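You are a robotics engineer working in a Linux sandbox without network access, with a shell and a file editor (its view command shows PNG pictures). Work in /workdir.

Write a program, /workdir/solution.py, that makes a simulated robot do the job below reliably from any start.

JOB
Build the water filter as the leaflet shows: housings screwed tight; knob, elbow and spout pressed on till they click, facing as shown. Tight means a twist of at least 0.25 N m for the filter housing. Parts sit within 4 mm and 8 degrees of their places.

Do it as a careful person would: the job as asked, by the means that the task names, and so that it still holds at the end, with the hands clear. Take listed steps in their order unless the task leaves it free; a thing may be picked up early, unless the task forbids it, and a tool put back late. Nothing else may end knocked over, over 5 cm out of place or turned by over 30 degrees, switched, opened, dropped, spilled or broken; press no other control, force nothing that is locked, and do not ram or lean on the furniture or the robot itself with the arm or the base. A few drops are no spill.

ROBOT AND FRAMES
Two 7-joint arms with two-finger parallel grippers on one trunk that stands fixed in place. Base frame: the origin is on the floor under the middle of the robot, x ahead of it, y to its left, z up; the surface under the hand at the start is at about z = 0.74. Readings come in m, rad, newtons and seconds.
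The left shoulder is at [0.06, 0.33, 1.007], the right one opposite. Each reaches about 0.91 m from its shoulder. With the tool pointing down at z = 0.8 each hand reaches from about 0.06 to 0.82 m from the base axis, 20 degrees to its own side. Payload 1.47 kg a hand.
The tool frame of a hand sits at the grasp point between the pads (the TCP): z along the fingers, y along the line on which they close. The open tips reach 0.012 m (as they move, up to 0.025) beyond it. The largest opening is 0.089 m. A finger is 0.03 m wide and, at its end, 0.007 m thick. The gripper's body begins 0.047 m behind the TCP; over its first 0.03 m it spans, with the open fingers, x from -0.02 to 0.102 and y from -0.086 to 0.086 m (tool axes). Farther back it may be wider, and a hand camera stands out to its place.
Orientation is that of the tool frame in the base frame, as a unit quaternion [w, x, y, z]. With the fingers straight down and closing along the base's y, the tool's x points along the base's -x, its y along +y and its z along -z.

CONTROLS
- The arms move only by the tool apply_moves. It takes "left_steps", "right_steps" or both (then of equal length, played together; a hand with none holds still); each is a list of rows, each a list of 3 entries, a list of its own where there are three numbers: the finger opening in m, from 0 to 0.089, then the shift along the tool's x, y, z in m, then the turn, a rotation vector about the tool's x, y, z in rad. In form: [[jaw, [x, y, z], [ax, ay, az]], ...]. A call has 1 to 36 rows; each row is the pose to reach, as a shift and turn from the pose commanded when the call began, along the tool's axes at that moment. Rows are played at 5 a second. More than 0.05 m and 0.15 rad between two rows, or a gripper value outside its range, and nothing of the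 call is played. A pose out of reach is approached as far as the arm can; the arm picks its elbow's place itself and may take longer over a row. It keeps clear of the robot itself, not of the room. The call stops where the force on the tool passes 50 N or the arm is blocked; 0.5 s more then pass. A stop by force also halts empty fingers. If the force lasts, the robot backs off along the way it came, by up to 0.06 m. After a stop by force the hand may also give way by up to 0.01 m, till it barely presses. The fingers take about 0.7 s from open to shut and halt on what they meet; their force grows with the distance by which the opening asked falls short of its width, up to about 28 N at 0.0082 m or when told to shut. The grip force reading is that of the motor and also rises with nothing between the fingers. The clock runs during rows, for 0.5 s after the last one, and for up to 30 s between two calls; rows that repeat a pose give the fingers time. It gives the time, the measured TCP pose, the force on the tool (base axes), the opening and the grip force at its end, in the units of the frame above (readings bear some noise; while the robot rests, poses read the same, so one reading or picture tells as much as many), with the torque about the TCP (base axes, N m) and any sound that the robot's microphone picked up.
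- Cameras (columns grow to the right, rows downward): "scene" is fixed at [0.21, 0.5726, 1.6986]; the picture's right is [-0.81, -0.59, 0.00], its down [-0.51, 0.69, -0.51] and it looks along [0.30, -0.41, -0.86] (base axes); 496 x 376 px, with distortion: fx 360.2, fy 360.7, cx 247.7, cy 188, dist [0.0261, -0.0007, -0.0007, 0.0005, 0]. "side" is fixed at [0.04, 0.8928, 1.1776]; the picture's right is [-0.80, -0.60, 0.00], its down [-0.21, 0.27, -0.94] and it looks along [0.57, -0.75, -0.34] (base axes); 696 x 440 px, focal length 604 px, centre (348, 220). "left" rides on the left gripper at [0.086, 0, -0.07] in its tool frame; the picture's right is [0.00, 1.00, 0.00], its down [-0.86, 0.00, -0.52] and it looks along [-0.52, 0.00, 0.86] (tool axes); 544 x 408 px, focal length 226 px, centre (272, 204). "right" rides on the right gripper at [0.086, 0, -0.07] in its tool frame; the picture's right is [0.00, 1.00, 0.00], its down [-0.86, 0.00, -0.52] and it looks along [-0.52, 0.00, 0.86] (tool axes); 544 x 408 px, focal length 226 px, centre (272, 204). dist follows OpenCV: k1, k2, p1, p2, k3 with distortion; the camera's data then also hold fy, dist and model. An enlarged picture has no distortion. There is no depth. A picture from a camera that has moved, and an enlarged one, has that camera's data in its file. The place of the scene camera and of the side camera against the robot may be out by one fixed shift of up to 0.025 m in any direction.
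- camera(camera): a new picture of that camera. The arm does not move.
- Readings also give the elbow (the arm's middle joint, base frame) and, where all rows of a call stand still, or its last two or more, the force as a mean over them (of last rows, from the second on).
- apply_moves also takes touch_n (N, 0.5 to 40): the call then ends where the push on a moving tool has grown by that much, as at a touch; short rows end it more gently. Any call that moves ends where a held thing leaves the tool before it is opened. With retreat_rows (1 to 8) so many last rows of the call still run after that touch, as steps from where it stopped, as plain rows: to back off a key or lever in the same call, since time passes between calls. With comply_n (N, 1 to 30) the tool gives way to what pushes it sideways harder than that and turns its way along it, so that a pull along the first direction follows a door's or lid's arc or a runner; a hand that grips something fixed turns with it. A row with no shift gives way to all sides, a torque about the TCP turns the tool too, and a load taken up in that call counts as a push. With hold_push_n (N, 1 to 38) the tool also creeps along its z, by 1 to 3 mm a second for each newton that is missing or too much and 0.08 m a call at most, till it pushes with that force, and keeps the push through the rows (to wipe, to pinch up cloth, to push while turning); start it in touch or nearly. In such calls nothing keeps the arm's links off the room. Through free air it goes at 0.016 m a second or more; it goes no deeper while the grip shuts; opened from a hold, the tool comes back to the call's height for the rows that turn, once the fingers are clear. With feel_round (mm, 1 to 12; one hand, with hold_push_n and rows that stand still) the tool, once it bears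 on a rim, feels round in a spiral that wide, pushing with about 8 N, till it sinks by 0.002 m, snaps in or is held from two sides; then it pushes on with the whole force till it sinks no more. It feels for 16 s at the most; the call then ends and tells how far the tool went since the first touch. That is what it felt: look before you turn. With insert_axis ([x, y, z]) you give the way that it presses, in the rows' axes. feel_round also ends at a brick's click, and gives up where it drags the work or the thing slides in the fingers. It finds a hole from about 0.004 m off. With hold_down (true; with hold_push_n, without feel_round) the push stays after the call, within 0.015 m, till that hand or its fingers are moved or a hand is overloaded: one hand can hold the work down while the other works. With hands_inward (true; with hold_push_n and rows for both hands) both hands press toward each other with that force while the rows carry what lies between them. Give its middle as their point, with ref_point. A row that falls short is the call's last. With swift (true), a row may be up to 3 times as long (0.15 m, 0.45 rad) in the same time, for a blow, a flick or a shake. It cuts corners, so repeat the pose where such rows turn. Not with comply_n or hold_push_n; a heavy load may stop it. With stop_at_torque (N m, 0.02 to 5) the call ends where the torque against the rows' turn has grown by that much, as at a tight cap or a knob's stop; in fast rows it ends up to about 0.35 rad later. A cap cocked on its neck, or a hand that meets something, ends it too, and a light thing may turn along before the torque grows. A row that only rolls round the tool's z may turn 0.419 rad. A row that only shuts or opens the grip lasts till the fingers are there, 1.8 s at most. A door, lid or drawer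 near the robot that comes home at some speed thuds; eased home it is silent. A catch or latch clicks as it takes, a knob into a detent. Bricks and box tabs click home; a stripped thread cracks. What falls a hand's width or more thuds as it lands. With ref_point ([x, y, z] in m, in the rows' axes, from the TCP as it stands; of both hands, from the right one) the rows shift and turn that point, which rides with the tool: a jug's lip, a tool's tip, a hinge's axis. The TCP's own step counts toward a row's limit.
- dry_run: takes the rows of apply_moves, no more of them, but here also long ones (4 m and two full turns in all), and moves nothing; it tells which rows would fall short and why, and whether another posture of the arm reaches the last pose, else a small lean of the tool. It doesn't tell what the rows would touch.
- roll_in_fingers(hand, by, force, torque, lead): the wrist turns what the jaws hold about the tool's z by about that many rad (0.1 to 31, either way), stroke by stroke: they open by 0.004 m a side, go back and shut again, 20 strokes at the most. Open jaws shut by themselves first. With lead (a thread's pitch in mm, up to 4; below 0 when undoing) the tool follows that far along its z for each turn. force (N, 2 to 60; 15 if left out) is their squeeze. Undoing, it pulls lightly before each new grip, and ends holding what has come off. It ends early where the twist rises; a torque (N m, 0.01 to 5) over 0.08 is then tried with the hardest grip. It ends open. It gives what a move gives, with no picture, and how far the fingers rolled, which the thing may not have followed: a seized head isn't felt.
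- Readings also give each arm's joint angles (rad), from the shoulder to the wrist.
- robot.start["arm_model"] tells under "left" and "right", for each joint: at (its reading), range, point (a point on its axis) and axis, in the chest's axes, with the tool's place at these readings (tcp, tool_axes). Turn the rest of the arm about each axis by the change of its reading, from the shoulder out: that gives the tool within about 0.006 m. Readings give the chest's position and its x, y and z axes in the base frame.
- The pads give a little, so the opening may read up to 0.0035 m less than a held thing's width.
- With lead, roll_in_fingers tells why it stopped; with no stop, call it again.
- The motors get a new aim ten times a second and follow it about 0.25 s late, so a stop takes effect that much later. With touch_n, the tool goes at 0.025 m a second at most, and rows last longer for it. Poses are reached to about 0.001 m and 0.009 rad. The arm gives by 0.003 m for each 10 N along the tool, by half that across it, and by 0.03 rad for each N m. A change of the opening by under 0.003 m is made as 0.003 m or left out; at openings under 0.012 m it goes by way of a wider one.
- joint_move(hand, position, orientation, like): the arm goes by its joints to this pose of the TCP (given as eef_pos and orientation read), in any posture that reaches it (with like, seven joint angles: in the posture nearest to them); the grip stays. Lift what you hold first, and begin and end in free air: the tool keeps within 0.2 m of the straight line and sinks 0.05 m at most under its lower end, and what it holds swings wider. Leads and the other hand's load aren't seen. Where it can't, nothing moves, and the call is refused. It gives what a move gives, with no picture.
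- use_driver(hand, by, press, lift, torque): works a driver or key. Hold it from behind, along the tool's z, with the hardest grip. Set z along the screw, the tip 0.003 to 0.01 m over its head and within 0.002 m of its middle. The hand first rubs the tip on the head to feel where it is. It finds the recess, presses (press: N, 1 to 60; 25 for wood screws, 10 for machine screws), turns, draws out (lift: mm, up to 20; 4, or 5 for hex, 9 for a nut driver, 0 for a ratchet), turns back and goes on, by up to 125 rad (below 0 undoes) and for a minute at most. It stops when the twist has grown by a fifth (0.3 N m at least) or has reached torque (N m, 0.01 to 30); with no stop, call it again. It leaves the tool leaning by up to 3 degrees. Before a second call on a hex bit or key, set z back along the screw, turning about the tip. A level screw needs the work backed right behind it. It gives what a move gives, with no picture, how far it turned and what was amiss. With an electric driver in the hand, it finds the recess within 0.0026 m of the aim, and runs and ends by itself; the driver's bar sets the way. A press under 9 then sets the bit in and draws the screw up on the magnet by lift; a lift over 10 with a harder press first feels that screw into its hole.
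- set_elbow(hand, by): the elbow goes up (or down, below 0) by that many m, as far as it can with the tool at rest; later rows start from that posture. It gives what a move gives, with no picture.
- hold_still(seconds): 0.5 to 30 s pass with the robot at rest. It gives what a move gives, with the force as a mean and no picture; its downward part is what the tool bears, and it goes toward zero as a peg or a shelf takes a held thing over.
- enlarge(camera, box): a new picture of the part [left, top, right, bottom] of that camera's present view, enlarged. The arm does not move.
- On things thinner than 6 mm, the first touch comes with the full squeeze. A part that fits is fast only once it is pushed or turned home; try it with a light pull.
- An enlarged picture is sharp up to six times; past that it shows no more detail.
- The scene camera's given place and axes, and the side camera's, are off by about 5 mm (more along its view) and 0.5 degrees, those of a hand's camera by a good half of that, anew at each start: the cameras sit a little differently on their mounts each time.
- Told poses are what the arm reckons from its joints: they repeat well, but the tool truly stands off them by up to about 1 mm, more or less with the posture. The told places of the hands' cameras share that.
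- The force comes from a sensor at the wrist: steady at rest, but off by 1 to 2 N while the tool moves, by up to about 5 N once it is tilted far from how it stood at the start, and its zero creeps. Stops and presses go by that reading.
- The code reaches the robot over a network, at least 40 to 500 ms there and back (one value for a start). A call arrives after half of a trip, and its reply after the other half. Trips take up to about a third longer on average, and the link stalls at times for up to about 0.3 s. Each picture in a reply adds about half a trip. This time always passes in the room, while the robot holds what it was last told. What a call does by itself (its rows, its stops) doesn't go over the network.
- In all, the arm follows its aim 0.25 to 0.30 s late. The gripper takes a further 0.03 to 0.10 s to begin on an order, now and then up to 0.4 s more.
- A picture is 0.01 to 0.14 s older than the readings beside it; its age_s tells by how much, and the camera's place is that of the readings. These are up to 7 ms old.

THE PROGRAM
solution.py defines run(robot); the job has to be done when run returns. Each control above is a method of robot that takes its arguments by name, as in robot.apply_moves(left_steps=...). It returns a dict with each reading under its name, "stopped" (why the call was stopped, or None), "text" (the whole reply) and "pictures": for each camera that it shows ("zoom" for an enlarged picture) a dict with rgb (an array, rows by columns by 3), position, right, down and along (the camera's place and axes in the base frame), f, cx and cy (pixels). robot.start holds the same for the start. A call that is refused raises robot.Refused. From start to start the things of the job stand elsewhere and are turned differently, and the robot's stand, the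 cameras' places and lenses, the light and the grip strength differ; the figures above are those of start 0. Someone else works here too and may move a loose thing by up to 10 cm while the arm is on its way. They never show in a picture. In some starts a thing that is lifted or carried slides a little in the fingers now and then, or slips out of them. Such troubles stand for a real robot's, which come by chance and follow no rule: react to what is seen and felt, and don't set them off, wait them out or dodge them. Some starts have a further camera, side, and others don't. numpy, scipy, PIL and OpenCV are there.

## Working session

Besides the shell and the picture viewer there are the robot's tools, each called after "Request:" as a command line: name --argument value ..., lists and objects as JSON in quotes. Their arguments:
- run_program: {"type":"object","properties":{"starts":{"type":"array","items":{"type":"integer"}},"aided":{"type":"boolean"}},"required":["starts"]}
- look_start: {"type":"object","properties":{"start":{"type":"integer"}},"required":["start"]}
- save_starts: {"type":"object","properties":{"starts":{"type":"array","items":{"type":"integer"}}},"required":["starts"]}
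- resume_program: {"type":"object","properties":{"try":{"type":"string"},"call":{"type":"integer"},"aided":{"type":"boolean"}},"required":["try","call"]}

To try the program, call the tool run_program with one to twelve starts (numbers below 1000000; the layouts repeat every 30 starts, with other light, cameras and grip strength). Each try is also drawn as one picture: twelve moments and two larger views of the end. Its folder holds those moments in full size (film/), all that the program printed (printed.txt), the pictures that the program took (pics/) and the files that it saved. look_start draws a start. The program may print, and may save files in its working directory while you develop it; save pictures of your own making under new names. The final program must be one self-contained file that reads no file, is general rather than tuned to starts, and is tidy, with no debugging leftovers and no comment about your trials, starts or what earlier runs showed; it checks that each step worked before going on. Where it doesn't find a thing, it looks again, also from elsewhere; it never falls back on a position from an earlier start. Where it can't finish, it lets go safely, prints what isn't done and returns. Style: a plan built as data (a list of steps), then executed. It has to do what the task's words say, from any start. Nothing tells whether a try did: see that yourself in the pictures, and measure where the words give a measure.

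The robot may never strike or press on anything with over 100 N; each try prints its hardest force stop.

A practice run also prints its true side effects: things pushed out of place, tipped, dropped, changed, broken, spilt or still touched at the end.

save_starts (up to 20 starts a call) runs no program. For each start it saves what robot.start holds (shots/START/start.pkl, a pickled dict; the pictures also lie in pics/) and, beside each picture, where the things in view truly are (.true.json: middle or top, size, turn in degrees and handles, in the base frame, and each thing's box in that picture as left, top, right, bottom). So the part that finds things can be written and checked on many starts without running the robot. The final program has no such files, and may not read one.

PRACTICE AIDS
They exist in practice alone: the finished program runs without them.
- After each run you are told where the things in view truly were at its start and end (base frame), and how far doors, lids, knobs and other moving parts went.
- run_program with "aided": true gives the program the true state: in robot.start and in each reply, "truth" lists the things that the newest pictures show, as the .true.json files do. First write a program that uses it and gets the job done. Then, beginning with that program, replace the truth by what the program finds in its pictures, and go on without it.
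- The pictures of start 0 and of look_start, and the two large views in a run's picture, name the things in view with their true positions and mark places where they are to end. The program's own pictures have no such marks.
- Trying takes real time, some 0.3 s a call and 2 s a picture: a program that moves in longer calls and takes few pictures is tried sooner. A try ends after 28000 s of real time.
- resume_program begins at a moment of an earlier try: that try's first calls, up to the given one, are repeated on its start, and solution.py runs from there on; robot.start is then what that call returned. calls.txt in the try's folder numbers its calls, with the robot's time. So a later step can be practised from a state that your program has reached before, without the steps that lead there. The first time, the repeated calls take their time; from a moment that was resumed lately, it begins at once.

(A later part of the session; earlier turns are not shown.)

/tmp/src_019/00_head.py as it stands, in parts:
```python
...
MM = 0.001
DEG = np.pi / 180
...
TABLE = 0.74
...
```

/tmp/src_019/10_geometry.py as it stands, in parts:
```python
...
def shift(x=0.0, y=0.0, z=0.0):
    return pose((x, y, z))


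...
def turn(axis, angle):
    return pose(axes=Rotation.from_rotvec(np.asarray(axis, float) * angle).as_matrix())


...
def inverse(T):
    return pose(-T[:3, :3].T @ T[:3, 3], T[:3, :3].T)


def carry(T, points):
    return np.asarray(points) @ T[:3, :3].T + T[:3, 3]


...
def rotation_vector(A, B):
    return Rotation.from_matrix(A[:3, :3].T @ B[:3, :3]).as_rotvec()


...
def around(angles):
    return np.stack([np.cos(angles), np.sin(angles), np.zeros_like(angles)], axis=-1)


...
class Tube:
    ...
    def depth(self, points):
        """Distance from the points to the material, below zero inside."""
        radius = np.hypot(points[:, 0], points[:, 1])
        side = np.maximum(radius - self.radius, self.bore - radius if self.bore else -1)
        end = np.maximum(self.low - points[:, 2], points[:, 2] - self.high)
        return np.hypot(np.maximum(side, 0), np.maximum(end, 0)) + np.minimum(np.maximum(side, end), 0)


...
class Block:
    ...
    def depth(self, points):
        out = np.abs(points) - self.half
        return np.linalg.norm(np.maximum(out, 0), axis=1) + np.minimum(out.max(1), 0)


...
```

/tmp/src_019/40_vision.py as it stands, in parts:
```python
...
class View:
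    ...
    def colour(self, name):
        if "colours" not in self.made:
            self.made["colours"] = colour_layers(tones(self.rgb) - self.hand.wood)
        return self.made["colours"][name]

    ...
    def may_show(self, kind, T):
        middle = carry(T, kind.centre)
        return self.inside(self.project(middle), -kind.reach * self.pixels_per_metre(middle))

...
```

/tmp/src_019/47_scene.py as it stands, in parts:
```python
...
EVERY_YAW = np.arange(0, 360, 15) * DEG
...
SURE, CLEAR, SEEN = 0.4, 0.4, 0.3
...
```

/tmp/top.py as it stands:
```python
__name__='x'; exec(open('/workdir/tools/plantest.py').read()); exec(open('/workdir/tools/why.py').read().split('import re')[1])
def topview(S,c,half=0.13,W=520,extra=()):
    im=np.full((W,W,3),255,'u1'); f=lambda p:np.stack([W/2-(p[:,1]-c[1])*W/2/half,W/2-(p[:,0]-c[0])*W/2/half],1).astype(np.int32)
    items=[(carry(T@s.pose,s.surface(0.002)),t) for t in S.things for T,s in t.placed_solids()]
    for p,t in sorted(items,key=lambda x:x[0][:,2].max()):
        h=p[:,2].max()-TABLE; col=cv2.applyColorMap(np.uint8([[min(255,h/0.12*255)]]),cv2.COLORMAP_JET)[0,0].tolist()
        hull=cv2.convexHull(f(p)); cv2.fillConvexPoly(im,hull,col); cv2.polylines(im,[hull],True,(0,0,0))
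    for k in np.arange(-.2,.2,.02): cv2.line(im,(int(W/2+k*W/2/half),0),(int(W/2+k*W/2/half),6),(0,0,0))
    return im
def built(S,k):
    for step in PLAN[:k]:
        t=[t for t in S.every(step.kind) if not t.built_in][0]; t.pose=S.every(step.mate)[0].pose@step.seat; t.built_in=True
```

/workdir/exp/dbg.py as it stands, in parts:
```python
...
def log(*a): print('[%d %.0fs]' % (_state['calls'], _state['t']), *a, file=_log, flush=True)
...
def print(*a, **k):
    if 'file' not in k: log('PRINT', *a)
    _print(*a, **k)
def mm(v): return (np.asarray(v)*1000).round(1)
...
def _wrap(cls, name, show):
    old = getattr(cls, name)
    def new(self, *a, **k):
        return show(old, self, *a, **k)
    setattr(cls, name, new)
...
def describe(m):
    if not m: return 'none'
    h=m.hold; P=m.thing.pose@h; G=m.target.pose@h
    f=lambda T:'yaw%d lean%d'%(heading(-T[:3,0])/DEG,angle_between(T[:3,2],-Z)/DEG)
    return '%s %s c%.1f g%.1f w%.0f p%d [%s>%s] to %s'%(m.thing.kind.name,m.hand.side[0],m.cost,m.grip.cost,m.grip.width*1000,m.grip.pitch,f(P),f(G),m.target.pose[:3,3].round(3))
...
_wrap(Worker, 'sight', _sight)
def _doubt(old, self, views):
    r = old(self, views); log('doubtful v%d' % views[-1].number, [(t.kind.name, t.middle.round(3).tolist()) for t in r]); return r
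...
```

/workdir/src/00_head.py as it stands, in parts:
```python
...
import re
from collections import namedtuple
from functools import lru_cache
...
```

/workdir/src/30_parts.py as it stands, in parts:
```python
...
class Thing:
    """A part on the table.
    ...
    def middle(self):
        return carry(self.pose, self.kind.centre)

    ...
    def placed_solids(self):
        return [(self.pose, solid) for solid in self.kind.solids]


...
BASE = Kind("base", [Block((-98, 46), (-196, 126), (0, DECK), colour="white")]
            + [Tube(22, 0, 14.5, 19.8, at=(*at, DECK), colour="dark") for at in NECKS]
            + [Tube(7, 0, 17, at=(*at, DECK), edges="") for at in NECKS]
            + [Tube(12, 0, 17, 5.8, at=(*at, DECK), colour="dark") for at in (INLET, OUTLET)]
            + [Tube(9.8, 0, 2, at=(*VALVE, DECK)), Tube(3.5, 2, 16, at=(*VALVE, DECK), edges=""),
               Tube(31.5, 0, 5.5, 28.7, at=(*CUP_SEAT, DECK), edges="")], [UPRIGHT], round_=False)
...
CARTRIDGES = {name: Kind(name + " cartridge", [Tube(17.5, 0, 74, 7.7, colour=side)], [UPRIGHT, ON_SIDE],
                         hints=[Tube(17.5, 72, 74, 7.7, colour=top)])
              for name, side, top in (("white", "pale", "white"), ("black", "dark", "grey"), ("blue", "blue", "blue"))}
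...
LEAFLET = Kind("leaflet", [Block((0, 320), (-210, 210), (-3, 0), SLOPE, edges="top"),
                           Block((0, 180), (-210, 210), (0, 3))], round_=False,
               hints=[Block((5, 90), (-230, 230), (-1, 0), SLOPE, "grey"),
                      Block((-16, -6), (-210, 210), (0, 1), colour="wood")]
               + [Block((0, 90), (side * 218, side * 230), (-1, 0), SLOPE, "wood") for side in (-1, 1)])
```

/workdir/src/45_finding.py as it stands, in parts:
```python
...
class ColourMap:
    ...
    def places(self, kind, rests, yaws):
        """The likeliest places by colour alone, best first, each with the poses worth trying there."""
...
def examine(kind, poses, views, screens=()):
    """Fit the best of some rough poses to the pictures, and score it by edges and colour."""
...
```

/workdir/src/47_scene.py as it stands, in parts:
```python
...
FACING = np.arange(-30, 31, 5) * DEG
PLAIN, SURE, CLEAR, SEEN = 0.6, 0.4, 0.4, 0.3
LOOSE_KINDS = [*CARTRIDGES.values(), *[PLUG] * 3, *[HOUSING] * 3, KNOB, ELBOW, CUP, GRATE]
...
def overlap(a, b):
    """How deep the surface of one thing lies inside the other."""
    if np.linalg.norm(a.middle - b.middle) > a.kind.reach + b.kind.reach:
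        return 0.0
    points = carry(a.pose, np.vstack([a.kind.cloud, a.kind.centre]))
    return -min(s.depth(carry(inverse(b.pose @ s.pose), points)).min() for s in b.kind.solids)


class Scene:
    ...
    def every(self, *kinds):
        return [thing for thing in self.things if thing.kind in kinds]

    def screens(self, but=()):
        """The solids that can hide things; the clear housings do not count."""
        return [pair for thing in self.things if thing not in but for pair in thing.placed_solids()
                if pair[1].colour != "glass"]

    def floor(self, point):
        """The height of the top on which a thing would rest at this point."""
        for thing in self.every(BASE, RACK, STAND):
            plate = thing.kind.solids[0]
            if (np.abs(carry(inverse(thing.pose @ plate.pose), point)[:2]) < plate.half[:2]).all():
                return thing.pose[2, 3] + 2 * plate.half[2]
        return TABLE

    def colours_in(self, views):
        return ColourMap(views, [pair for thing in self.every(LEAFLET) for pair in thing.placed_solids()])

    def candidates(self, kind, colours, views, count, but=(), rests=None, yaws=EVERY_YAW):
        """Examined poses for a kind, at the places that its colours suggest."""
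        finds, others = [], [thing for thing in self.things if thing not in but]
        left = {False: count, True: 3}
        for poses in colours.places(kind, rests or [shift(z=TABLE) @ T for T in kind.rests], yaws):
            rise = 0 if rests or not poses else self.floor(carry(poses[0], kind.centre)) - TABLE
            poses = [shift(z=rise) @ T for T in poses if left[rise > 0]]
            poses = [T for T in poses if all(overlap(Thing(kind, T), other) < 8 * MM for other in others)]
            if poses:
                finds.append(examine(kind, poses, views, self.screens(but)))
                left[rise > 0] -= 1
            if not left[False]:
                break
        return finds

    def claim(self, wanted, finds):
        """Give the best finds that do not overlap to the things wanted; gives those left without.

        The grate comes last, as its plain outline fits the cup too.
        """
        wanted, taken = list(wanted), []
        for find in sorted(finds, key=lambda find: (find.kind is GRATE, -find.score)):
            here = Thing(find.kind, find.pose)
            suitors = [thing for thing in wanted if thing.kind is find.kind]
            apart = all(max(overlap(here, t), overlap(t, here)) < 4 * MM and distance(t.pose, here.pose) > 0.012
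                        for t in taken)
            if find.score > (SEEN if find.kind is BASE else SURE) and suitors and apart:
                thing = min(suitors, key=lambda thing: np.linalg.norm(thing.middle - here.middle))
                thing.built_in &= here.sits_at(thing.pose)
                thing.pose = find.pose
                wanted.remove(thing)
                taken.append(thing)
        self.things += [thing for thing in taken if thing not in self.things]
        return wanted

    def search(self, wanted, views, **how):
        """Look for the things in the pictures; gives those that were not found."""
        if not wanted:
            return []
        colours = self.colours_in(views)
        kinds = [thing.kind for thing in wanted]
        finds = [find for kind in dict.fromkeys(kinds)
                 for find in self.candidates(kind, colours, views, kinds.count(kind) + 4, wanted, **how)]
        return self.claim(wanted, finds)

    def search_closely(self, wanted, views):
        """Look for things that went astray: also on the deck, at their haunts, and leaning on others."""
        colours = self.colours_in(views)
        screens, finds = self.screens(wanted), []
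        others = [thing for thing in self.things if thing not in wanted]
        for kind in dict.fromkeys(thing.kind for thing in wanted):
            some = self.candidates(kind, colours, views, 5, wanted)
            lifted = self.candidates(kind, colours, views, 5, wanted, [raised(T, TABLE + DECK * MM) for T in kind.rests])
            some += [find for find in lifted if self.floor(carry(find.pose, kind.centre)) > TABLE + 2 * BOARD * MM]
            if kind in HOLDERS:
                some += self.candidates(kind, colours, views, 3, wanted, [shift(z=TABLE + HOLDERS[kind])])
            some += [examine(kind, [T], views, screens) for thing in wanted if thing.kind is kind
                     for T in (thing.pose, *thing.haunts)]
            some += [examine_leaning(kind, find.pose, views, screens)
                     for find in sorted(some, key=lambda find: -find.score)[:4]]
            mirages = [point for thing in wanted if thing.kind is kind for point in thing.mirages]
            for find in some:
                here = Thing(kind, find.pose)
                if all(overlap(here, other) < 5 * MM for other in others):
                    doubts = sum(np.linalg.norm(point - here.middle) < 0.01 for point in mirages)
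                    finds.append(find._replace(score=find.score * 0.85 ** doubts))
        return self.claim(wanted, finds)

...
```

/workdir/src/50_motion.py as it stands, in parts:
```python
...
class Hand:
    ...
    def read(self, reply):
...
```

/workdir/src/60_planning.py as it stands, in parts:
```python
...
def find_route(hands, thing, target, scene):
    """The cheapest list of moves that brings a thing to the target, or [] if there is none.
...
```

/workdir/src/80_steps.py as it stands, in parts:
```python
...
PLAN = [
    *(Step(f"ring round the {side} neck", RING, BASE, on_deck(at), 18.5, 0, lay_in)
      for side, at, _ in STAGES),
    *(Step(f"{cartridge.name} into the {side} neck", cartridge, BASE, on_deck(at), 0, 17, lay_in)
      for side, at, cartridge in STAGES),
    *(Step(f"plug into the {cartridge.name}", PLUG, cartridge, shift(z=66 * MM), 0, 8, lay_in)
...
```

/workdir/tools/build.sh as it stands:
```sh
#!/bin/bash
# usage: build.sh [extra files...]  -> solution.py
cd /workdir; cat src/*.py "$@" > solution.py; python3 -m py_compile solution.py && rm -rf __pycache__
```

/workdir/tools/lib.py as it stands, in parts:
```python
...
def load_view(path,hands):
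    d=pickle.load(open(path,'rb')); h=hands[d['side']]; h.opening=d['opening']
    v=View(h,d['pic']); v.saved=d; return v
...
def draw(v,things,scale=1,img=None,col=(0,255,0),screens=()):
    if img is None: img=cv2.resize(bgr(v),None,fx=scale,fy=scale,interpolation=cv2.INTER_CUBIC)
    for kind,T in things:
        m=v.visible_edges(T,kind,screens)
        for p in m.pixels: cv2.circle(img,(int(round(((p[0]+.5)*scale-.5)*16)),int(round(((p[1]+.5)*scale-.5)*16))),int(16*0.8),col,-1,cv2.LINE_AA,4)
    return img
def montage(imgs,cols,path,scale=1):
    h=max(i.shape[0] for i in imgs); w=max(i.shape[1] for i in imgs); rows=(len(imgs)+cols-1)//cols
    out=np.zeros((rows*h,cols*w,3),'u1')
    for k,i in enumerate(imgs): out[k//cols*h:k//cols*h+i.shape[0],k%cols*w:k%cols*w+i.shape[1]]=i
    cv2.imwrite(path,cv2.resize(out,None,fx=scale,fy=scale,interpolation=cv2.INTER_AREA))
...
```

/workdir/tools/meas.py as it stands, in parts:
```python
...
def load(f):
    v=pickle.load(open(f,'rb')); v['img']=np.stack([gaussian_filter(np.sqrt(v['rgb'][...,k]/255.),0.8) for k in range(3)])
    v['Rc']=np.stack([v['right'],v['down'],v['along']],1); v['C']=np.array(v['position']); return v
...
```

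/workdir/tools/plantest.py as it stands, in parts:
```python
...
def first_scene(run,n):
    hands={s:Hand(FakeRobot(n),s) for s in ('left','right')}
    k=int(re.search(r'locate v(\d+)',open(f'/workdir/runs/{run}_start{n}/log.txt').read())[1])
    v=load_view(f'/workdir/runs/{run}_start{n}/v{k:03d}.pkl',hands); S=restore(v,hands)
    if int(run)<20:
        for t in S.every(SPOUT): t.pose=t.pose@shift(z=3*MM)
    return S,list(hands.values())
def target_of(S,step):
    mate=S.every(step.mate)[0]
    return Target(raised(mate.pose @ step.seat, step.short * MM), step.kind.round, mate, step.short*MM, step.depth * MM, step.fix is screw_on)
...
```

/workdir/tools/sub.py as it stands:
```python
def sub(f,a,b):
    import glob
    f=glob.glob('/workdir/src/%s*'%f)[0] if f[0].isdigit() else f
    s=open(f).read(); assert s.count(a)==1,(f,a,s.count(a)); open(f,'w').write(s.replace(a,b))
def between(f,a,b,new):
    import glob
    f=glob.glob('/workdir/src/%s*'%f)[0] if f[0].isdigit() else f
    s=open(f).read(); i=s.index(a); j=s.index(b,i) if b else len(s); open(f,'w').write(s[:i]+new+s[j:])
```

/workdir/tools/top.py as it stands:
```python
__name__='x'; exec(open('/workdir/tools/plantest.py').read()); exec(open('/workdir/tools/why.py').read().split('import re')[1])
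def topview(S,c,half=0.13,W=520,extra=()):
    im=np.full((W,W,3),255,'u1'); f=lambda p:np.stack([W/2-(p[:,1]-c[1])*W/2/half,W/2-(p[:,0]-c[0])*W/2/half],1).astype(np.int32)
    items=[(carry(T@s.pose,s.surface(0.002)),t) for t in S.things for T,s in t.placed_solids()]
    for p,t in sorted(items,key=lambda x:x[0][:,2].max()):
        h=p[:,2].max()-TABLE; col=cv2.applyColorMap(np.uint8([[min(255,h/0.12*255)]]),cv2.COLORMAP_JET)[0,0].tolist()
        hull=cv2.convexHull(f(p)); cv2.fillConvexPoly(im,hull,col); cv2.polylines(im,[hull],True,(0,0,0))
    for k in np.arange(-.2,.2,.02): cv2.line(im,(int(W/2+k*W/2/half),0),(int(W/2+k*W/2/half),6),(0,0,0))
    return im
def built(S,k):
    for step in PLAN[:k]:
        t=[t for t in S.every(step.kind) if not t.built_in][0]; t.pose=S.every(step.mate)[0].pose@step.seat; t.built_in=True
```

```bash
cd /workdir; grep -nE 'claim|SCENE|calibrated' runs/019_start30/log.txt | cut -c1-900 | head -12; python3 - <<'E'
import json
d=json.load(open('/workdir/shots/0/pics/000_scene.true.json'))
print(d if not isinstance(d,list) else [(t['name'],t.get('centre') or t.get('middle')) for t in d])
E
cat src/40_vision.py
```

```text
15:[24 34s] claim base 0.44 [0.566 0.046 0.764] z1.0 LEFT []
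23:[35 54s] calibrated right [0.5904 0.0854 0.74  ] [-0.6 -2.  -5.5] [ 0.8  0.7 -0. ]
36:[50 83s] calibrated left [0.5907 0.084  0.74  ] [0.5 0.4 8.9] [-1.  -5.   3.1]
37:[50 83s] claim sealing r 0.94 [ 0.705 -0.059  0.762] z1.0 | sealing r 0.89 [0.711 0.026 0.762] z1.0 | sealing r 0.84 [0.717 0.111 0.762] z1.0 LEFT []
38:[50 83s] claim leaflet 0.58 [ 0.88  -0.045  0.87 ] z1.0 | leaflet 0.56 [ 0.88  -0.045  0.87 ] z1.0 | leaflet 0.48 [0.874 0.019 0.87 ] z1.0 | leaflet 0.34 [0.872 0.084 0.87 ] z1.0 LEFT []
39:[50 83s] claim spout 0.50 [ 0.592 -0.27   0.831] z1.0 LEFT []
40:[50 83s] claim end plug 0.83 [0.43  0.315 0.749] z1.0 | end plug 0.83 [0.752 0.373 0.749] z1.0 | black car 0.80 [0.639 0.266 0.777] z1.0 | blue cart 0.78 [0.561 0.389 0.777] z1.0 | end plug 0.77 [0.43  0.17  0.749] z1.0 | tap knob 0.76 [ 0.766 -0.244  0.75 ] z1.0 | inlet elb 0.73 [ 0.45  -0.351  0.748] z0.0 | drip grat 0.68 [0.835 0.449 0.747] z1.0 | drip grat 0.64 [0.6   0.533 0.747] z1.0 | filter ho 0.63 [ 0.33  -0.185  0.767] z-0.0 | filter ho 0.59 [ 0.351 -0.035  0.767] z-0.0 | drip cup 0.56 [0.832 0.45  0.75 ] z1.0 | filter ho 0.54 [ 0.526 -0.185  0.789] z1.0 | tap knob 0.41 [0.818 0.446 0.75 ] z1.0 | filter ho 0.39 [ 0.527 -0.187  0.789] z1.0 | white car 0.37 [0.787 0.199 0.757] z0.0 | tap knob 0.37 [0.636 0.268 0.75 ] z1.0 | white car 0.36 [0.836 0.216 0.757] z0.0 | end plug 0.33 [ 0.988 -0.531  0.749] z1.0 | white car 0.33 [0.906 0.219 0.757] z0.0 | tap knob 0.32 [0.598 0.004 
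45:[58 112s] claim white car 0.31 [0.81  0.215 0.757] z0.0 | white car 0.28 [0.81  0.215 0.757] z0.0 | white car 0.25 [0.835 0.218 0.757] z0.0 LEFT ['white cartridge']
51:[67 133s] claim white car 0.31 [0.81  0.215 0.757] z0.0 | white car 0.28 [0.81  0.215 0.757] z0.0 | white car 0.25 [0.835 0.218 0.757] z0.0 LEFT ['white cartridge']
52:[67 133s] SCENE [('base', [0.564, 0.05, 0.764]), ('sealing ', [0.705, -0.059, 0.762]), ('sealing ', [0.711, 0.026, 0.762]), ('sealing ', [0.717, 0.111, 0.762]), ('leaflet', [0.88, -0.045, 0.87]), ('spout', [0.592, -0.27, 0.831]), ('ring rac', [0.711, 0.026, 0.75]), ('spout st', [0.623, -0.222, 0.752]), ('end plug', [0.43, 0.315, 0.749]), ('end plug', [0.752, 0.373, 0.749]), ('black ca', [0.639, 0.266, 0.777]), ('blue car', [0.561, 0.389, 0.777]), ('end plug', [0.43, 0.17, 0.749]), ('tap knob', [0.766, -0.244, 0.75]), ('inlet el', [0.45, -0.351, 0.748]), ('filter h', [0.33, -0.185, 0.767]), ('filter h', [0.351, -0.035, 0.767]), ('drip cup', [0.832, 0.45, 0.75]), ('filter h', [0.526, -0.185, 0.789]), ('drip gra', [0.6, 0.533, 0.747]), ('other th', [0.739, -0.687, 0.788]), ('other th', [0.856, 0.202, 0.866]), ('other th', [0.818, -0.624, 0.788]), ('other th', [0.88, -0.604, 0.764]), ('ot
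165:[170 338s] claim white car 0.26 [0.522 0.178 0.789] z0.0 LEFT ['white cartridge']
172:[180 352s] claim white car 0.66 [0.474 0.525 0.777] z1.0 | white car 0.56 [0.474 0.524 0.777] z1.0 | white car 0.33 [0.597 0.519 0.777] z1.0 | white car 0.33 [0.6   0.523 0.777] z1.0 | white car 0.33 [0.597 0.533 0.772] z1.0 | white car 0.32 [0.596 0.516 0.777] z1.0 LEFT []
{'time_s': 0.0, 'things': [{'name': 'sealing ring', 'centre': [0.717, 0.11, 0.762], 'size': [0.056, 0.056, 0.004], 'yaw': -94.0, 'tilt': 0, 'foot_top_z': [0.76, 0.764], 'box': [195, 144, 213, 159]}, {'name': 'white cartridge', 'centre': [0.474, 0.524, 0.777], 'size': [0.035, 0.035, 0.074], 'yaw': 176.0, 'tilt': 0, 'foot_top_z': [0.74, 0.814], 'box': [162, 295, 181, 316]}, {'name': 'end plug', 'centre': [0.429, 0.314, 0.749], 'size': [0.03, 0.03, 0.018], 'yaw': 124.0, 'tilt': 0, 'foot_top_z': [0.74, 0.758], 'box': [233, 248, 244, 260]}, {'name': 'sealing ring', 'centre': [0.711, 0.025, 0.762], 'size': [0.056, 0.056, 0.004], 'yaw': -94.0, 'tilt': 0, 'foot_top_z': [0.76, 0.764], 'box': [213, 128, 231, 143]}, {'name': 'black cartridge', 'centre': [0.638, 0.265, 0.777], 'size': [0.035, 0.035, 0.074], 'yaw': -27.0, 'tilt': 0, 'foot_top_z': [0.74, 0.814], 'box': [182, 185, 198, 208]}, {'name': 'end plug', 'centre': [0.43, 0.169, 0.749], 'size': [0.03, 0.03, 0.018], 'yaw': 24.0, 'tilt': 0, 'foot_top_z': [0.74, 0.758], 'box': [263, 210, 274, 220]}, {'name': 'sealing ring', 'centre': [0.705, -0.06, 0.762], 'size': [0.056, 0.056, 0.004], 'yaw': -94.0, 'tilt': 0, 'foot_top_z': [0.76, 0.764], 'box': [231, 114, 248, 127]}, {'name': 'blue cartridge', 'centre': [0.56, 0.388, 0.777], 'size': [0.035, 0.035, 0.074], 'yaw': 143.0, 'tilt': 0, 'foot_top_z': [0.74, 0.814], 'box': [174, 233, 191, 255]}, {'name': 'end plug', 'centre': [0.752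, 0.371, 0.749], 'size': [0.03, 0.03, 0.018], 'yaw': -52.0, 'tilt': 0, 'foot_top_z': [0.74, 0.758], 'box': [133, 201, 144, 211]}, {'name': 'drip cup', 'centre': [0.831, 0.449, 0.75], 'size': [0.056, 0.056, 0.02], 'yaw': 58.0, 'tilt': 0, 'foot_top_z': [0.74, 0.76], 'box': [89, 202, 110, 222]}, {'name': 'drip grate', 'centre': [0.601, 0.532, 0.747], 'size': [0.056, 0.056, 0.015], 'yaw': 105.0, 'tilt': 0, 'foot_top_z': [0.74, 0.755], 'box': [125, 270, 147, 293]}, {'name': 'filter housing', 'centre': [0.525, -0.185, 0.789], 'size': [0.057, 0.057, 0.098], 'yaw': -90.0, 'tilt': 0, 'foot_top_z': [0.74, 0.838]}, {'name': 'filter housing', 'centre': [0.351, -0.035, 0.767], 'size': [0.057, 0.057, 0.098], 'yaw': 85.0, 'tilt': 92, 'foot_top_z': [0.737, 0.797], 'box': [327, 159, 345, 168]}, {'name': 'filter housing', 'centre': [0.329, -0.185, 0.767], 'size': [0.057, 0.057, 0.098], 'yaw': -130.0, 'tilt': 92, 'foot_top_z': [0.737, 0.797], 'box': [339, 138, 376, 160]}, {'name': 'tap knob', 'centre': [0.765, -0.244, 0.749], 'size': [0.028, 0.028, 0.019], 'yaw': 132.0, 'tilt': 0, 'foot_top_z': [0.74, 0.759]}, {'name': 'inlet elbow', 'centre': [0.449, -0.351, 0.748], 'size': [0.04, 0.019, 0.042], 'yaw': -37.0, 'tilt': 90, 'foot_top_z': [0.735, 0.76], 'box': [343, 98, 354, 109]}]}
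# ---------------------------------------------------------------- seeing

EDGE_FLOOR, EDGE_FULL = 0.008, 0.04
Marks = namedtuple("Marks", "view scale points pixels normals")


def ramp(value, zero, one):
    return np.clip((value - zero) / (one - zero), 0, 1)


def tones(rgb):
    """Redness, blueness and lightness, as logarithms."""
    red, green, blue = np.moveaxis(np.log(cv2.GaussianBlur(rgb, (0, 0), 0.8) + 0.02), -1, 0)
    return np.stack([red - green, blue - green, green], axis=-1)


def colour_layers(tone):
    """How well each pixel fits the parts' colours, from its tone against the table's wood."""
    red, blue, light = np.moveaxis(tone, -1, 0)
    cool = blue - red
    plain = ramp(cool, 0.95, 0.75) * ramp(red + blue, -0.45, -0.25)
    grey = ramp(cool, 0.17, 0.35) * plain
    slope = np.hypot(*np.gradient(light))
    layers = {"grey": grey,
              "busy": ramp(cv2.GaussianBlur(slope, (0, 0), 1.5), 0.03, 0.09),
              "white": grey * ramp(light, -0.3, 0.1),
              "glass": grey * ramp(light, -0.7, -0.4) * ramp(light, 0.55, 0.25),
              "dark": np.maximum(grey * ramp(light, 0.15, -0.2), ramp(light, -0.9, -1.2) * plain),
              "pale": ramp(cool, 0.06, 0.2) * plain * ramp(light, -0.8, -0.3),
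              "red": ramp(red, 0.12, 0.35),
              "green": ramp(red + blue, -0.4, -0.7) * ramp(red, -0.3, -0.5),
              "blue": ramp(cool, 0.75, 1.05) * ramp(blue, 0.35, 0.5),
              "wood": ramp(np.hypot(red, blue), 0.22, 0.12) * ramp(light, -1.2, -0.9)}
    layers["other"] = 1 - layers["wood"]
    layers["ground"] = np.maximum(layers["wood"], grey * ramp(light, 0.0, 0.3))
    return {name: (255 * layer).astype(np.uint8) for name, layer in layers.items()}


class View:
    """One picture of a hand's camera, with the place that it was taken from."""

    def __init__(self, hand, picture):
        self.hand, self.opening = hand, hand.opening
        axes = np.stack([picture[name] for name in ("right", "down", "along")], axis=1)
        self.told = pose(picture["position"], Rotation.from_matrix(axes).as_matrix())
        self.focal = picture["f"]
        self.principal = np.array([picture["cx"], picture["cy"]]) - 0.5
        self.rgb = np.asarray(picture["rgb"], np.float32) / 255
        self.size = np.array(self.rgb.shape[1::-1])
        self.smooth = cv2.GaussianBlur(np.sqrt(self.rgb), (0, 0), 0.8)
        self.made = {}

    @property
    def camera(self):
        return self.hand.offset @ self.told @ self.hand.lens_error

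    @property
    def tool(self):
        return self.hand.offset @ self.told @ inverse(CAMERA_MOUNT)

    def project(self, points, camera=None):
        local = carry(inverse(self.camera if camera is None else camera), points)
        return self.focal * local[..., :2] / np.maximum(local[..., 2:], 1e-3) + self.principal

    def pixels_per_metre(self, point):
        return self.focal / max(carry(inverse(self.camera), point)[2], 0.03)

    def inside(self, pixels, margin=1):
        return ((pixels >= margin) & (pixels <= self.size - 1 - margin)).all(-1)

    def lookup(self, layer, pixels):
        cells = np.clip(np.rint(pixels), 0, self.size - 1).astype(int)
        return layer[cells[..., 1], cells[..., 0]]

    def own_solids(self):
        return [(self.tool, solid) for solid in finger_solids(self.opening) + HAND_BODY[:1]]

    def past(self, screens, margin):
        """Where the picture is not covered by (pose, solid) pairs, with a margin in pixels."""
        mask = np.ones(self.rgb.shape[:2], np.uint8)
        for T, solid in screens:
            points = carry(T @ solid.pose, solid.surface(0.01))
            points = points[carry(inverse(self.camera), points)[:, 2] > 0.01]
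            if len(points):
                cv2.fillConvexPoly(mask, cv2.convexHull(self.project(points).astype(np.int32)), 0)
        mask[[0, -1]] = mask[:, [0, -1]] = 0
        return cv2.erode(mask, np.ones((2 * margin + 1,) * 2, np.uint8)).astype(bool)

    def open_sight(self):
        if self.made.get("lens") is not self.hand.lens_error:
            self.made.update(lens=self.hand.lens_error, open=self.past(self.own_solids(), 3))
        return self.made["open"]

    def edge_layers(self):
        """Edge strength from 0 to 255, for eight directions of the edge's normal."""
        if "edges" not in self.made:
            gx, gy = (cv2.Sobel(self.smooth, -1, *order, scale=1 / 8) for order in ((1, 0), (0, 1)))
            layers = []
            for c, s, _ in around(np.arange(8) * np.pi / 8):
                across = np.linalg.norm(c * gx + s * gy, axis=2)
                along = np.linalg.norm(c * gy - s * gx, axis=2)
                ridge = across - along - 0.5 * cv2.GaussianBlur(across, (0, 0), 2.5)
                layers.append(np.sqrt(np.clip((ridge - 0.002) / 0.025, 0, 1)) * 255)
            self.made["edges"] = np.stack(layers).astype(np.uint8)
        return self.made["edges"]

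    def colour(self, name):
        if "colours" not in self.made:
            self.made["colours"] = colour_layers(tones(self.rgb) - self.hand.wood)
        return self.made["colours"][name]

    def marks(self, T, points, tangents):
        """Model edge points that lie in the picture, with their pixels and normals."""
        pixels = self.project(carry(T, points))
        way = unit(self.project(carry(T, points + 1e-4 * tangents)) - pixels)
        keep = self.inside(pixels, 2)
        scale = self.pixels_per_metre(carry(T, points[keep].mean(0))) if keep.any() else 0.0
        return Marks(self, scale, points[keep], pixels[keep], way[keep, ::-1] * (1, -1))

    def shows(self, points, screens=()):
        """Which of the points lie in the picture, hidden neither by the hand nor by the screens."""
        pixels = self.project(points)
        seen = self.inside(pixels, 2)
        if np.linalg.norm(points - self.tool[:3, 3], axis=1).min(initial=1) < 0.06:
            screens = self.own_solids() + list(screens)
        else:
            seen &= self.lookup(self.open_sight(), pixels)
        return seen & ~hidden(points, self.camera[:3, 3], screens, 0.0) if seen.any() else seen

    def may_show(self, kind, T):
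        middle = carry(T, kind.centre)
        return self.inside(self.project(middle), -kind.reach * self.pixels_per_metre(middle))

    def visible_edges(self, T, kind, screens=()):
        eye = self.camera[:3, 3]
        gap = max(2 * MM, 5 / self.pixels_per_metre(carry(T, kind.centre)))
        points, tangents = [], []
        for solid in kind.solids:
            p, t = solid.outline(carry(inverse(T @ solid.pose), eye), gap)
            points.append(carry(solid.pose, p))
            tangents.append(t @ solid.pose[:3, :3].T)
        points, tangents = np.vstack(points), np.vstack(tangents)
        keep = self.shows(carry(T, points), screens)
        keep &= ~hidden(carry(T, points), eye, [(T, s) for s in kind.solids], -0.7 * MM)
        return self.marks(T, points[keep], tangents[keep])

    def trace(self, marks, reach):
        """Search along each mark's normal; gives the edge's offset in pixels and a weight."""
        steps = np.arange(-np.ceil(reach) - 1.5, np.ceil(reach) + 1.6, 0.5)
        line = marks.pixels[:, None] + steps[:, None] * marks.normals[:, None]
        aside = marks.normals[:, None, ::-1] * (1.3, -1.3)
        profile = sum(cv2.remap(self.smooth, (line + k * aside).astype(np.float32), None, cv2.INTER_LINEAR,
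                                borderMode=cv2.BORDER_REPLICATE) for k in (-1, 0, 1)) / 3
        slope = np.linalg.norm(profile[:, 2:] - profile[:, :-2], axis=2)
        before, here, after = slope[:, :-2], slope[:, 1:-1], slope[:, 2:]
        merit = (np.minimum(here, EDGE_FULL) + 0.1 * here) * np.exp(-(steps[2:-2] / reach) ** 2)
        merit *= (here >= before) & (here >= after)
        best = (np.arange(len(merit)), merit.argmax(1))
        bend = np.minimum(before[best] - 2 * here[best] + after[best], -1e-9)
        offset = steps[2:-2][best[1]] + 0.5 * np.clip(0.5 * (before[best] - after[best]) / bend, -1, 1)
        return offset, np.clip((here[best] - EDGE_FLOOR) / EDGE_FULL, 0, 1) * (merit[best] > 0)


def settle(start, spread, reaches, gather, pixels_of):
    """Move parameters till model edges lie on picture edges.

    spread holds each parameter's prior deviation (0 keeps it fixed); gather(x) gives the
    marks, and pixels_of(x, i, marks) the pixels of the i-th of them. Each reach (in mm) is
    one round of search. Returns the parameters and the share of marks that met an edge.
    """
    x, free = np.array(start, float), np.flatnonzero(spread)
    prior = np.diag(1 / np.asarray(spread, float)[free] ** 2)
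    support = 0.0
    for reach in reaches:
        rows = []
        for i, marks in enumerate(gather(x)):
            if len(marks.points) == 0:
                continue
            span = float(np.clip(reach * MM * marks.scale, 2, 30))
            offset, weight = marks.view.trace(marks, span)
            slopes = [((pixels_of(x + 1e-5 * np.eye(len(x))[k], i, marks) - marks.pixels)
                       * marks.normals).sum(1) / 1e-5 for k in free]
            close = max(0.9, 0.35 * MM * marks.scale)
            rows.append(np.column_stack([offset, weight, np.full(len(offset), span),
                                         np.full(len(offset), close)] + slopes))
        if not rows:
            return x, 0.0
        table = np.vstack(rows)
        (offset, weight, span, close), J = table[:, :4].T, table[:, 4:]
        step = np.zeros(len(free))
        for width in (0.6, 0.4, 0.3, 0.25):
            w = weight / (1 + ((offset - J @ step) / (width * span)) ** 2) ** 2 / close ** 2
            step = np.linalg.solve(J.T @ (J * w[:, None]) + prior, J.T @ (w * offset) - prior @ x[free])
        x[free] += step
        support = float(np.mean(np.minimum(3 * weight, 1) * (np.abs(offset - J @ step) < close)))
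    return x, support


def moved(T, kind, six, pivot=None):
    """T shifted and turned in a pivot's frame; without one, about the part's middle in the base's axes."""
    pivot = pose(carry(T, kind.centre)) if pivot is None else pivot
    return pivot @ nudge(six) @ inverse(pivot) @ T


def fit(kind, T, views, spread, reaches=(2, 1.2, 0.7), screens=(), pivot=None, begin=None):
    """Refine a pose; spread is in mm and degrees. Returns the pose and its edge support."""
    def gather(x):
        return [v.visible_edges(moved(T, kind, x, pivot), kind, screens) for v in views]

    def pixels_of(x, _, marks):
        return marks.view.project(carry(moved(T, kind, x, pivot), marks.points))

    spread = np.array(spread, float) * np.repeat([MM, DEG], 3)
    x, support = settle(np.zeros(6) if begin is None else begin, spread, reaches, gather, pixels_of)
    return moved(T, kind, x, pivot), support


def sweep(kind, T, views, spans, screens=(), pivot=None):
    """Try a grid of small moves (spans in mm and degrees); gives the best, and how it meets edges."""
    marks = [m for m in (v.visible_edges(T, kind, screens) for v in views) if len(m.points)]
    if not marks:
        return np.zeros(6), 0.0
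    pixel = 1 / max(m.scale for m in marks)
    spans = np.array(spans, float) * np.repeat([MM, DEG], 3)
    steps = np.repeat([pixel, pixel / kind.reach], 3) * 1.2
    while np.prod(2 * np.ceil(spans / steps) + 1) > 4000:
        steps *= 1.15
    grid = np.array(list(product(*(np.linspace(-s, s, 2 * int(np.ceil(s / d)) + 1) for s, d in zip(spans, steps)))))
    total = np.zeros(len(grid))
    for m in marks:
        some = slice(None, None, len(m.points) // 120 + 1)
        points, pixels, normals = m.points[some], m.pixels[some], m.normals[some]
        slopes = np.stack([m.view.project(carry(moved(T, kind, 1e-5 * e, pivot), points)) - pixels
                           for e in np.eye(6)]) / 1e-5
        cells = np.clip(np.rint(pixels + np.tensordot(grid, slopes, 1)), 0, m.view.size - 1).astype(int)
        bins = np.rint(np.arctan2(normals[:, 1], normals[:, 0]) * 8 / np.pi).astype(int) % 8
        slack = int(steps[0] * m.scale / 2.5)
        layers = m.view.edge_layers()
        if slack:
            layers = np.stack([cv2.dilate(layer, np.ones((2 * slack + 1,) * 2, np.uint8)) for layer in layers])
        total += layers[bins, cells[..., 1], cells[..., 0]].mean(1) * len(m.points)
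    return grid[total.argmax()], total.max() / 255 / sum(len(m.points) for m in marks)


def locate(kind, T, views, spans, screens=(), pivot=None):
    """Find a part within the spans (mm and degrees) of a guessed pose."""
    begin = sweep(kind, T, views, spans, screens, pivot)[0]
    return fit(kind, T, views, spans, screens=screens, pivot=pivot, begin=begin)
```

```bash
cd /workdir; cat > /tmp/t2.py <<'E'
exec(open('/workdir/tools/plantest.py').read().split("if __name__")[0])
S,H=first_scene('019',30); hands={h.side:h for h in H}
vs=[load_view(f,hands) for f in sorted(glob.glob('runs/019_start30/v*.pkl'))[:26]]
for v in vs: 
    if v.saved['wood'] is not None: hands[v.saved['side']].wood=v.saved['wood']; hands[v.saved['side']].lens_error=v.saved['lens']; hands[v.saved['side']].offset=v.saved['offset']
vs=[v for v in vs if abs(v.focal-vs[0].focal)<5]
print(len(vs))
col=S.colours_in(vs); kind=CARTRIDGES['white']; t0=time.time()
for k,poses in enumerate(col.places(kind,[shift(z=TABLE)@T for T in kind.rests],EVERY_YAW)):
    if not poses: continue
    free=[T for T in poses if all(overlap(Thing(kind,T),o)<8*MM for o in S.things)]
    if free:
        f=examine(kind,free,vs,S.screens()); print(k,carry(poses[0],kind.centre).round(3),len(poses),'%.2f'%f.score,'%.1fs'%(time.time()-t0))
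    if k>45: break
T=shift(0.474,0.524,TABLE)
ims=[draw(v,[(kind,T)]+[(t.kind,t.pose) for t in S.every(LEAFLET)]) for v in vs if v.may_show(kind,T)]
ims2=[cv2.cvtColor(v.colour('pale'),cv2.COLOR_GRAY2BGR) for v in vs if v.may_show(kind,T)]
montage(ims[:3]+ims2[:3],3,'/tmp/m.png',0.8)
E
python3 /tmp/t2.py
```

```text
18
19 [0.812 0.212 0.777] 4 0.31 2.4s
20 [0.852 0.22  0.777] 4 0.25 2.8s
21 [0.796 0.212 0.777] 4 0.28 3.2s
22 [0.876 0.22  0.777] 4 0.25 3.6s
24 [0.884 0.22  0.777] 4 0.23 3.9s
26 [0.776 0.204 0.777] 4 0.37 4.3s
28 [0.916 0.216 0.757] 3 0.27 4.5s
31 [0.472 0.528 0.777] 1 0.71 5.3s
33 [0.608 0.532 0.777] 4 0.35 5.7s
34 [ 0.5   -0.704  0.777] 3 0.31 6.0s
37 [ 0.488 -0.7    0.777] 3 0.35 6.1s
38 [ 0.5   -0.688  0.777] 3 0.21 6.4s
39 [ 0.476 -0.688  0.777] 3 0.25 6.5s
40 [0.596 0.536 0.777] 4 0.29 6.8s
41 [ 0.912 -0.484  0.757] 2 0.29 7.4s
43 [ 0.56  -0.704  0.777] 3 0.23 7.5s
45 [ 0.416 -0.684  0.777] 2 0.34 7.6s
46 [ 0.648 -0.688  0.777] 3 0.23 7.7s
```

View /tmp/m.png

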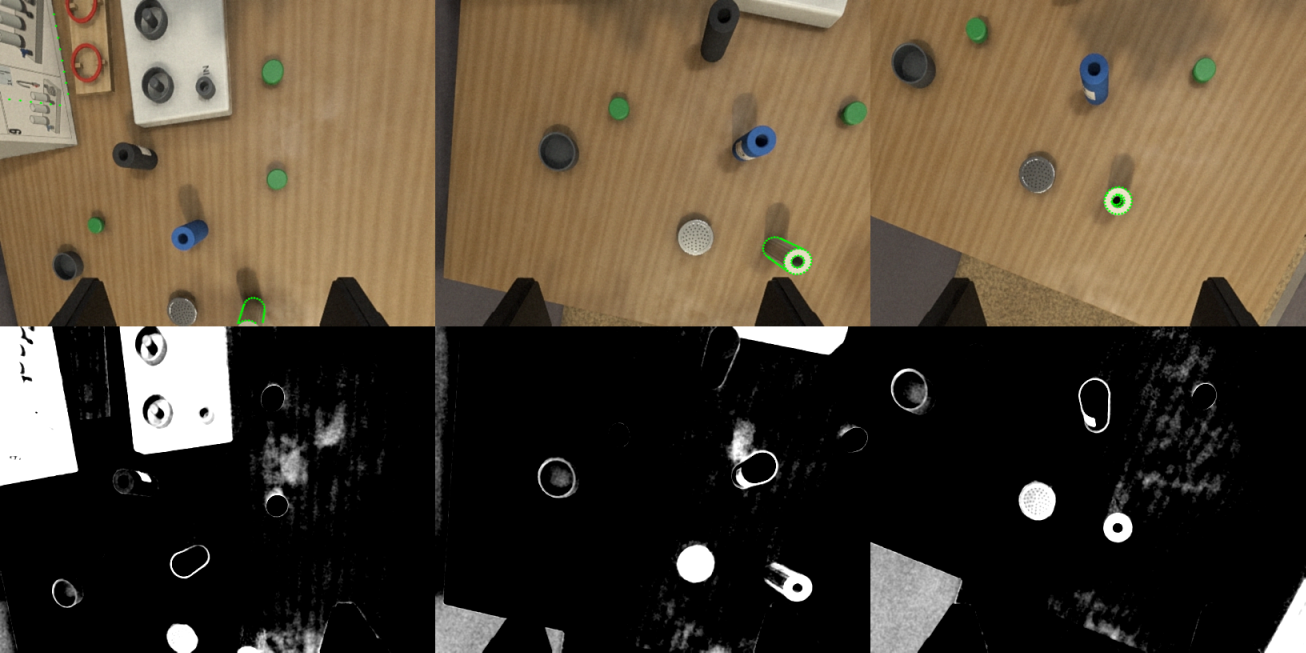

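```bash
cd /workdir; cat > /tmp/e.py <<'E'
exec(open('/workdir/tools/sub.py').read())
between('47','    def candidates(','    def claim(','''    def candidates(self, kind, colours, views, count, but=(), rests=None, yaws=EVERY_YAW, needed=0):
        """Examined poses for a kind at the places that its colours suggest; more, while too few are good."""
        finds, others = [], [thing for thing in self.things if thing not in but]
        left = {False: 3 * count, True: 3}
        for poses in colours.places(kind, rests or [shift(z=TABLE) @ T for T in kind.rests], yaws):
            rise = 0 if rests or not poses else self.floor(carry(poses[0], kind.centre)) - TABLE
            poses = [shift(z=rise) @ T for T in poses if left[rise > 0]]
            poses = [T for T in poses if all(overlap(Thing(kind, T), other) < 8 * MM for other in others)]
            if poses:
                finds.append(examine(kind, poses, views, self.screens(but)))
                left[rise > 0] -= 1
            good = [carry(find.pose, kind.centre) for find in finds if find.score > GOOD]
            apart = sum(all(np.linalg.norm(a - b) > 0.02 for b in good[:i]) for i, a in enumerate(good))
            if left[False] <= (2 * count if apart >= needed else 0):
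                break
        return finds

''')
sub('47','PLAIN, SURE, CLEAR, SEEN = 0.6, 0.4, 0.4, 0.3','PLAIN, GOOD, SURE, CLEAR, SEEN = 0.6, 0.5, 0.4, 0.4, 0.3')
sub('47','''        finds = [find for kind in dict.fromkeys(kinds)
                 for find in self.candidates(kind, colours, views, kinds.count(kind) + 4, wanted, **how)]
''','''        finds = [find for kind, count in Counter(kinds).items()
                 for find in self.candidates(kind, colours, views, count + 4, wanted, needed=count, **how)]
''')
sub('47','''        kinds = [thing.kind for thing in wanted]
        finds = [find for kind, count in Counter(kinds).items()''','''        finds = [find for kind, count in Counter(thing.kind for thing in wanted).items()''')
sub('47','''            some = self.candidates(kind, colours, views, 5, wanted)
''','''            some = self.candidates(kind, colours, views, 5, wanted, needed=1)
''')
sub('00','from collections import namedtuple','from collections import Counter, namedtuple')
sub('/workdir/exp/dbg.py',"def _doubt(","""def _mb(old, self, T):
    b = self.every(BASE)[0].pose; log('BASE moved', mm(T[:3,3]-b[:3,3]), (rotation_vector(b, T)/DEG).round(2)); return old(self, T)
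_wrap(Scene, 'move_base', _mb)
def _doubt(""")
E
python3 /tmp/e.py; tools/build.sh exp/dbg.py; cat > tools/drops.py <<'E'
# drops.py seed count : random resting poses near the base / anywhere, is there a route?
__name__='x'; exec(open('/workdir/tools/top.py').read())
rng=np.random.default_rng(int(sys.argv[1]))
scenes=[('019',n) for n in range(10,20)]
for _ in range(int(sys.argv[2])):
    run,n=scenes[rng.integers(len(scenes))]; S,H=first_scene(run,n); k=int(rng.integers(len(PLAN))); step=PLAN[k]
    try: built(S,k); t=[t for t in S.every(step.kind) if not t.built_in][0]
    except Exception: continue
    seat=target_of(S,step).pose; a=t.middle
    for _ in range(200):
        s=rng.choice([0,1,rng.random()]); p=a+(seat[:3,3]-a)*s+np.append(rng.normal(0,0.05,2),0)
        ri=rng.integers(len(t.kind.rests)); t.pose=shift(p[0],p[1],S.floor(p))@turn(Z,rng.random()*6.28)@t.kind.rests[ri]
        if p[0]>0.25 and all(max(overlap(t,o),overlap(o,t))<0.8*MM for o in S.things if o is not t) and len({S.floor(q) for q in t.middle+0.008*around(np.arange(4)*1.57)})==1: break
    t0=time.time(); r=find_route(H,t,target_of(S,step),S)
    gap=sorted((min(s.depth(carry(inverse(T@s.pose),t.cloud)).min() for T,s in o.placed_solids()),o.kind.name) for o in S.things if o is not t)[:2]
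    print('OK  ' if r else 'NONE',n,k,t.kind.name,'rest',ri,t.middle.round(3).tolist(),'%.0fs'%(time.time()-t0),[(g[1][:6],round(g[0]*1000)) for g in gap],[describe(m)[:22] for m in r],flush=True)
    if not r: pickle.dump((run,n,k,t.pose),open('/tmp/drop_%s_%d_%d.pkl'%(sys.argv[1],n,k),'wb'))
E
nohup python3 tools/drops.py 1 150 > /tmp/drops1.txt 2>&1 &
sleep 45; cat /tmp/drops1.txt
```

```text
OK   14 8 end plug rest 0 [0.55, 0.533, 0.749] 0s [('drip g', 75), ('drip c', 112)] ['l c0.9 w30 p0>yaw44 le']
OK   12 14 drip cup rest 0 [0.517, 0.185, 0.75] 0s [('base', 46), ('inlet ', 59)] ['r c1.0 w55 p10>yaw-75 ']
```

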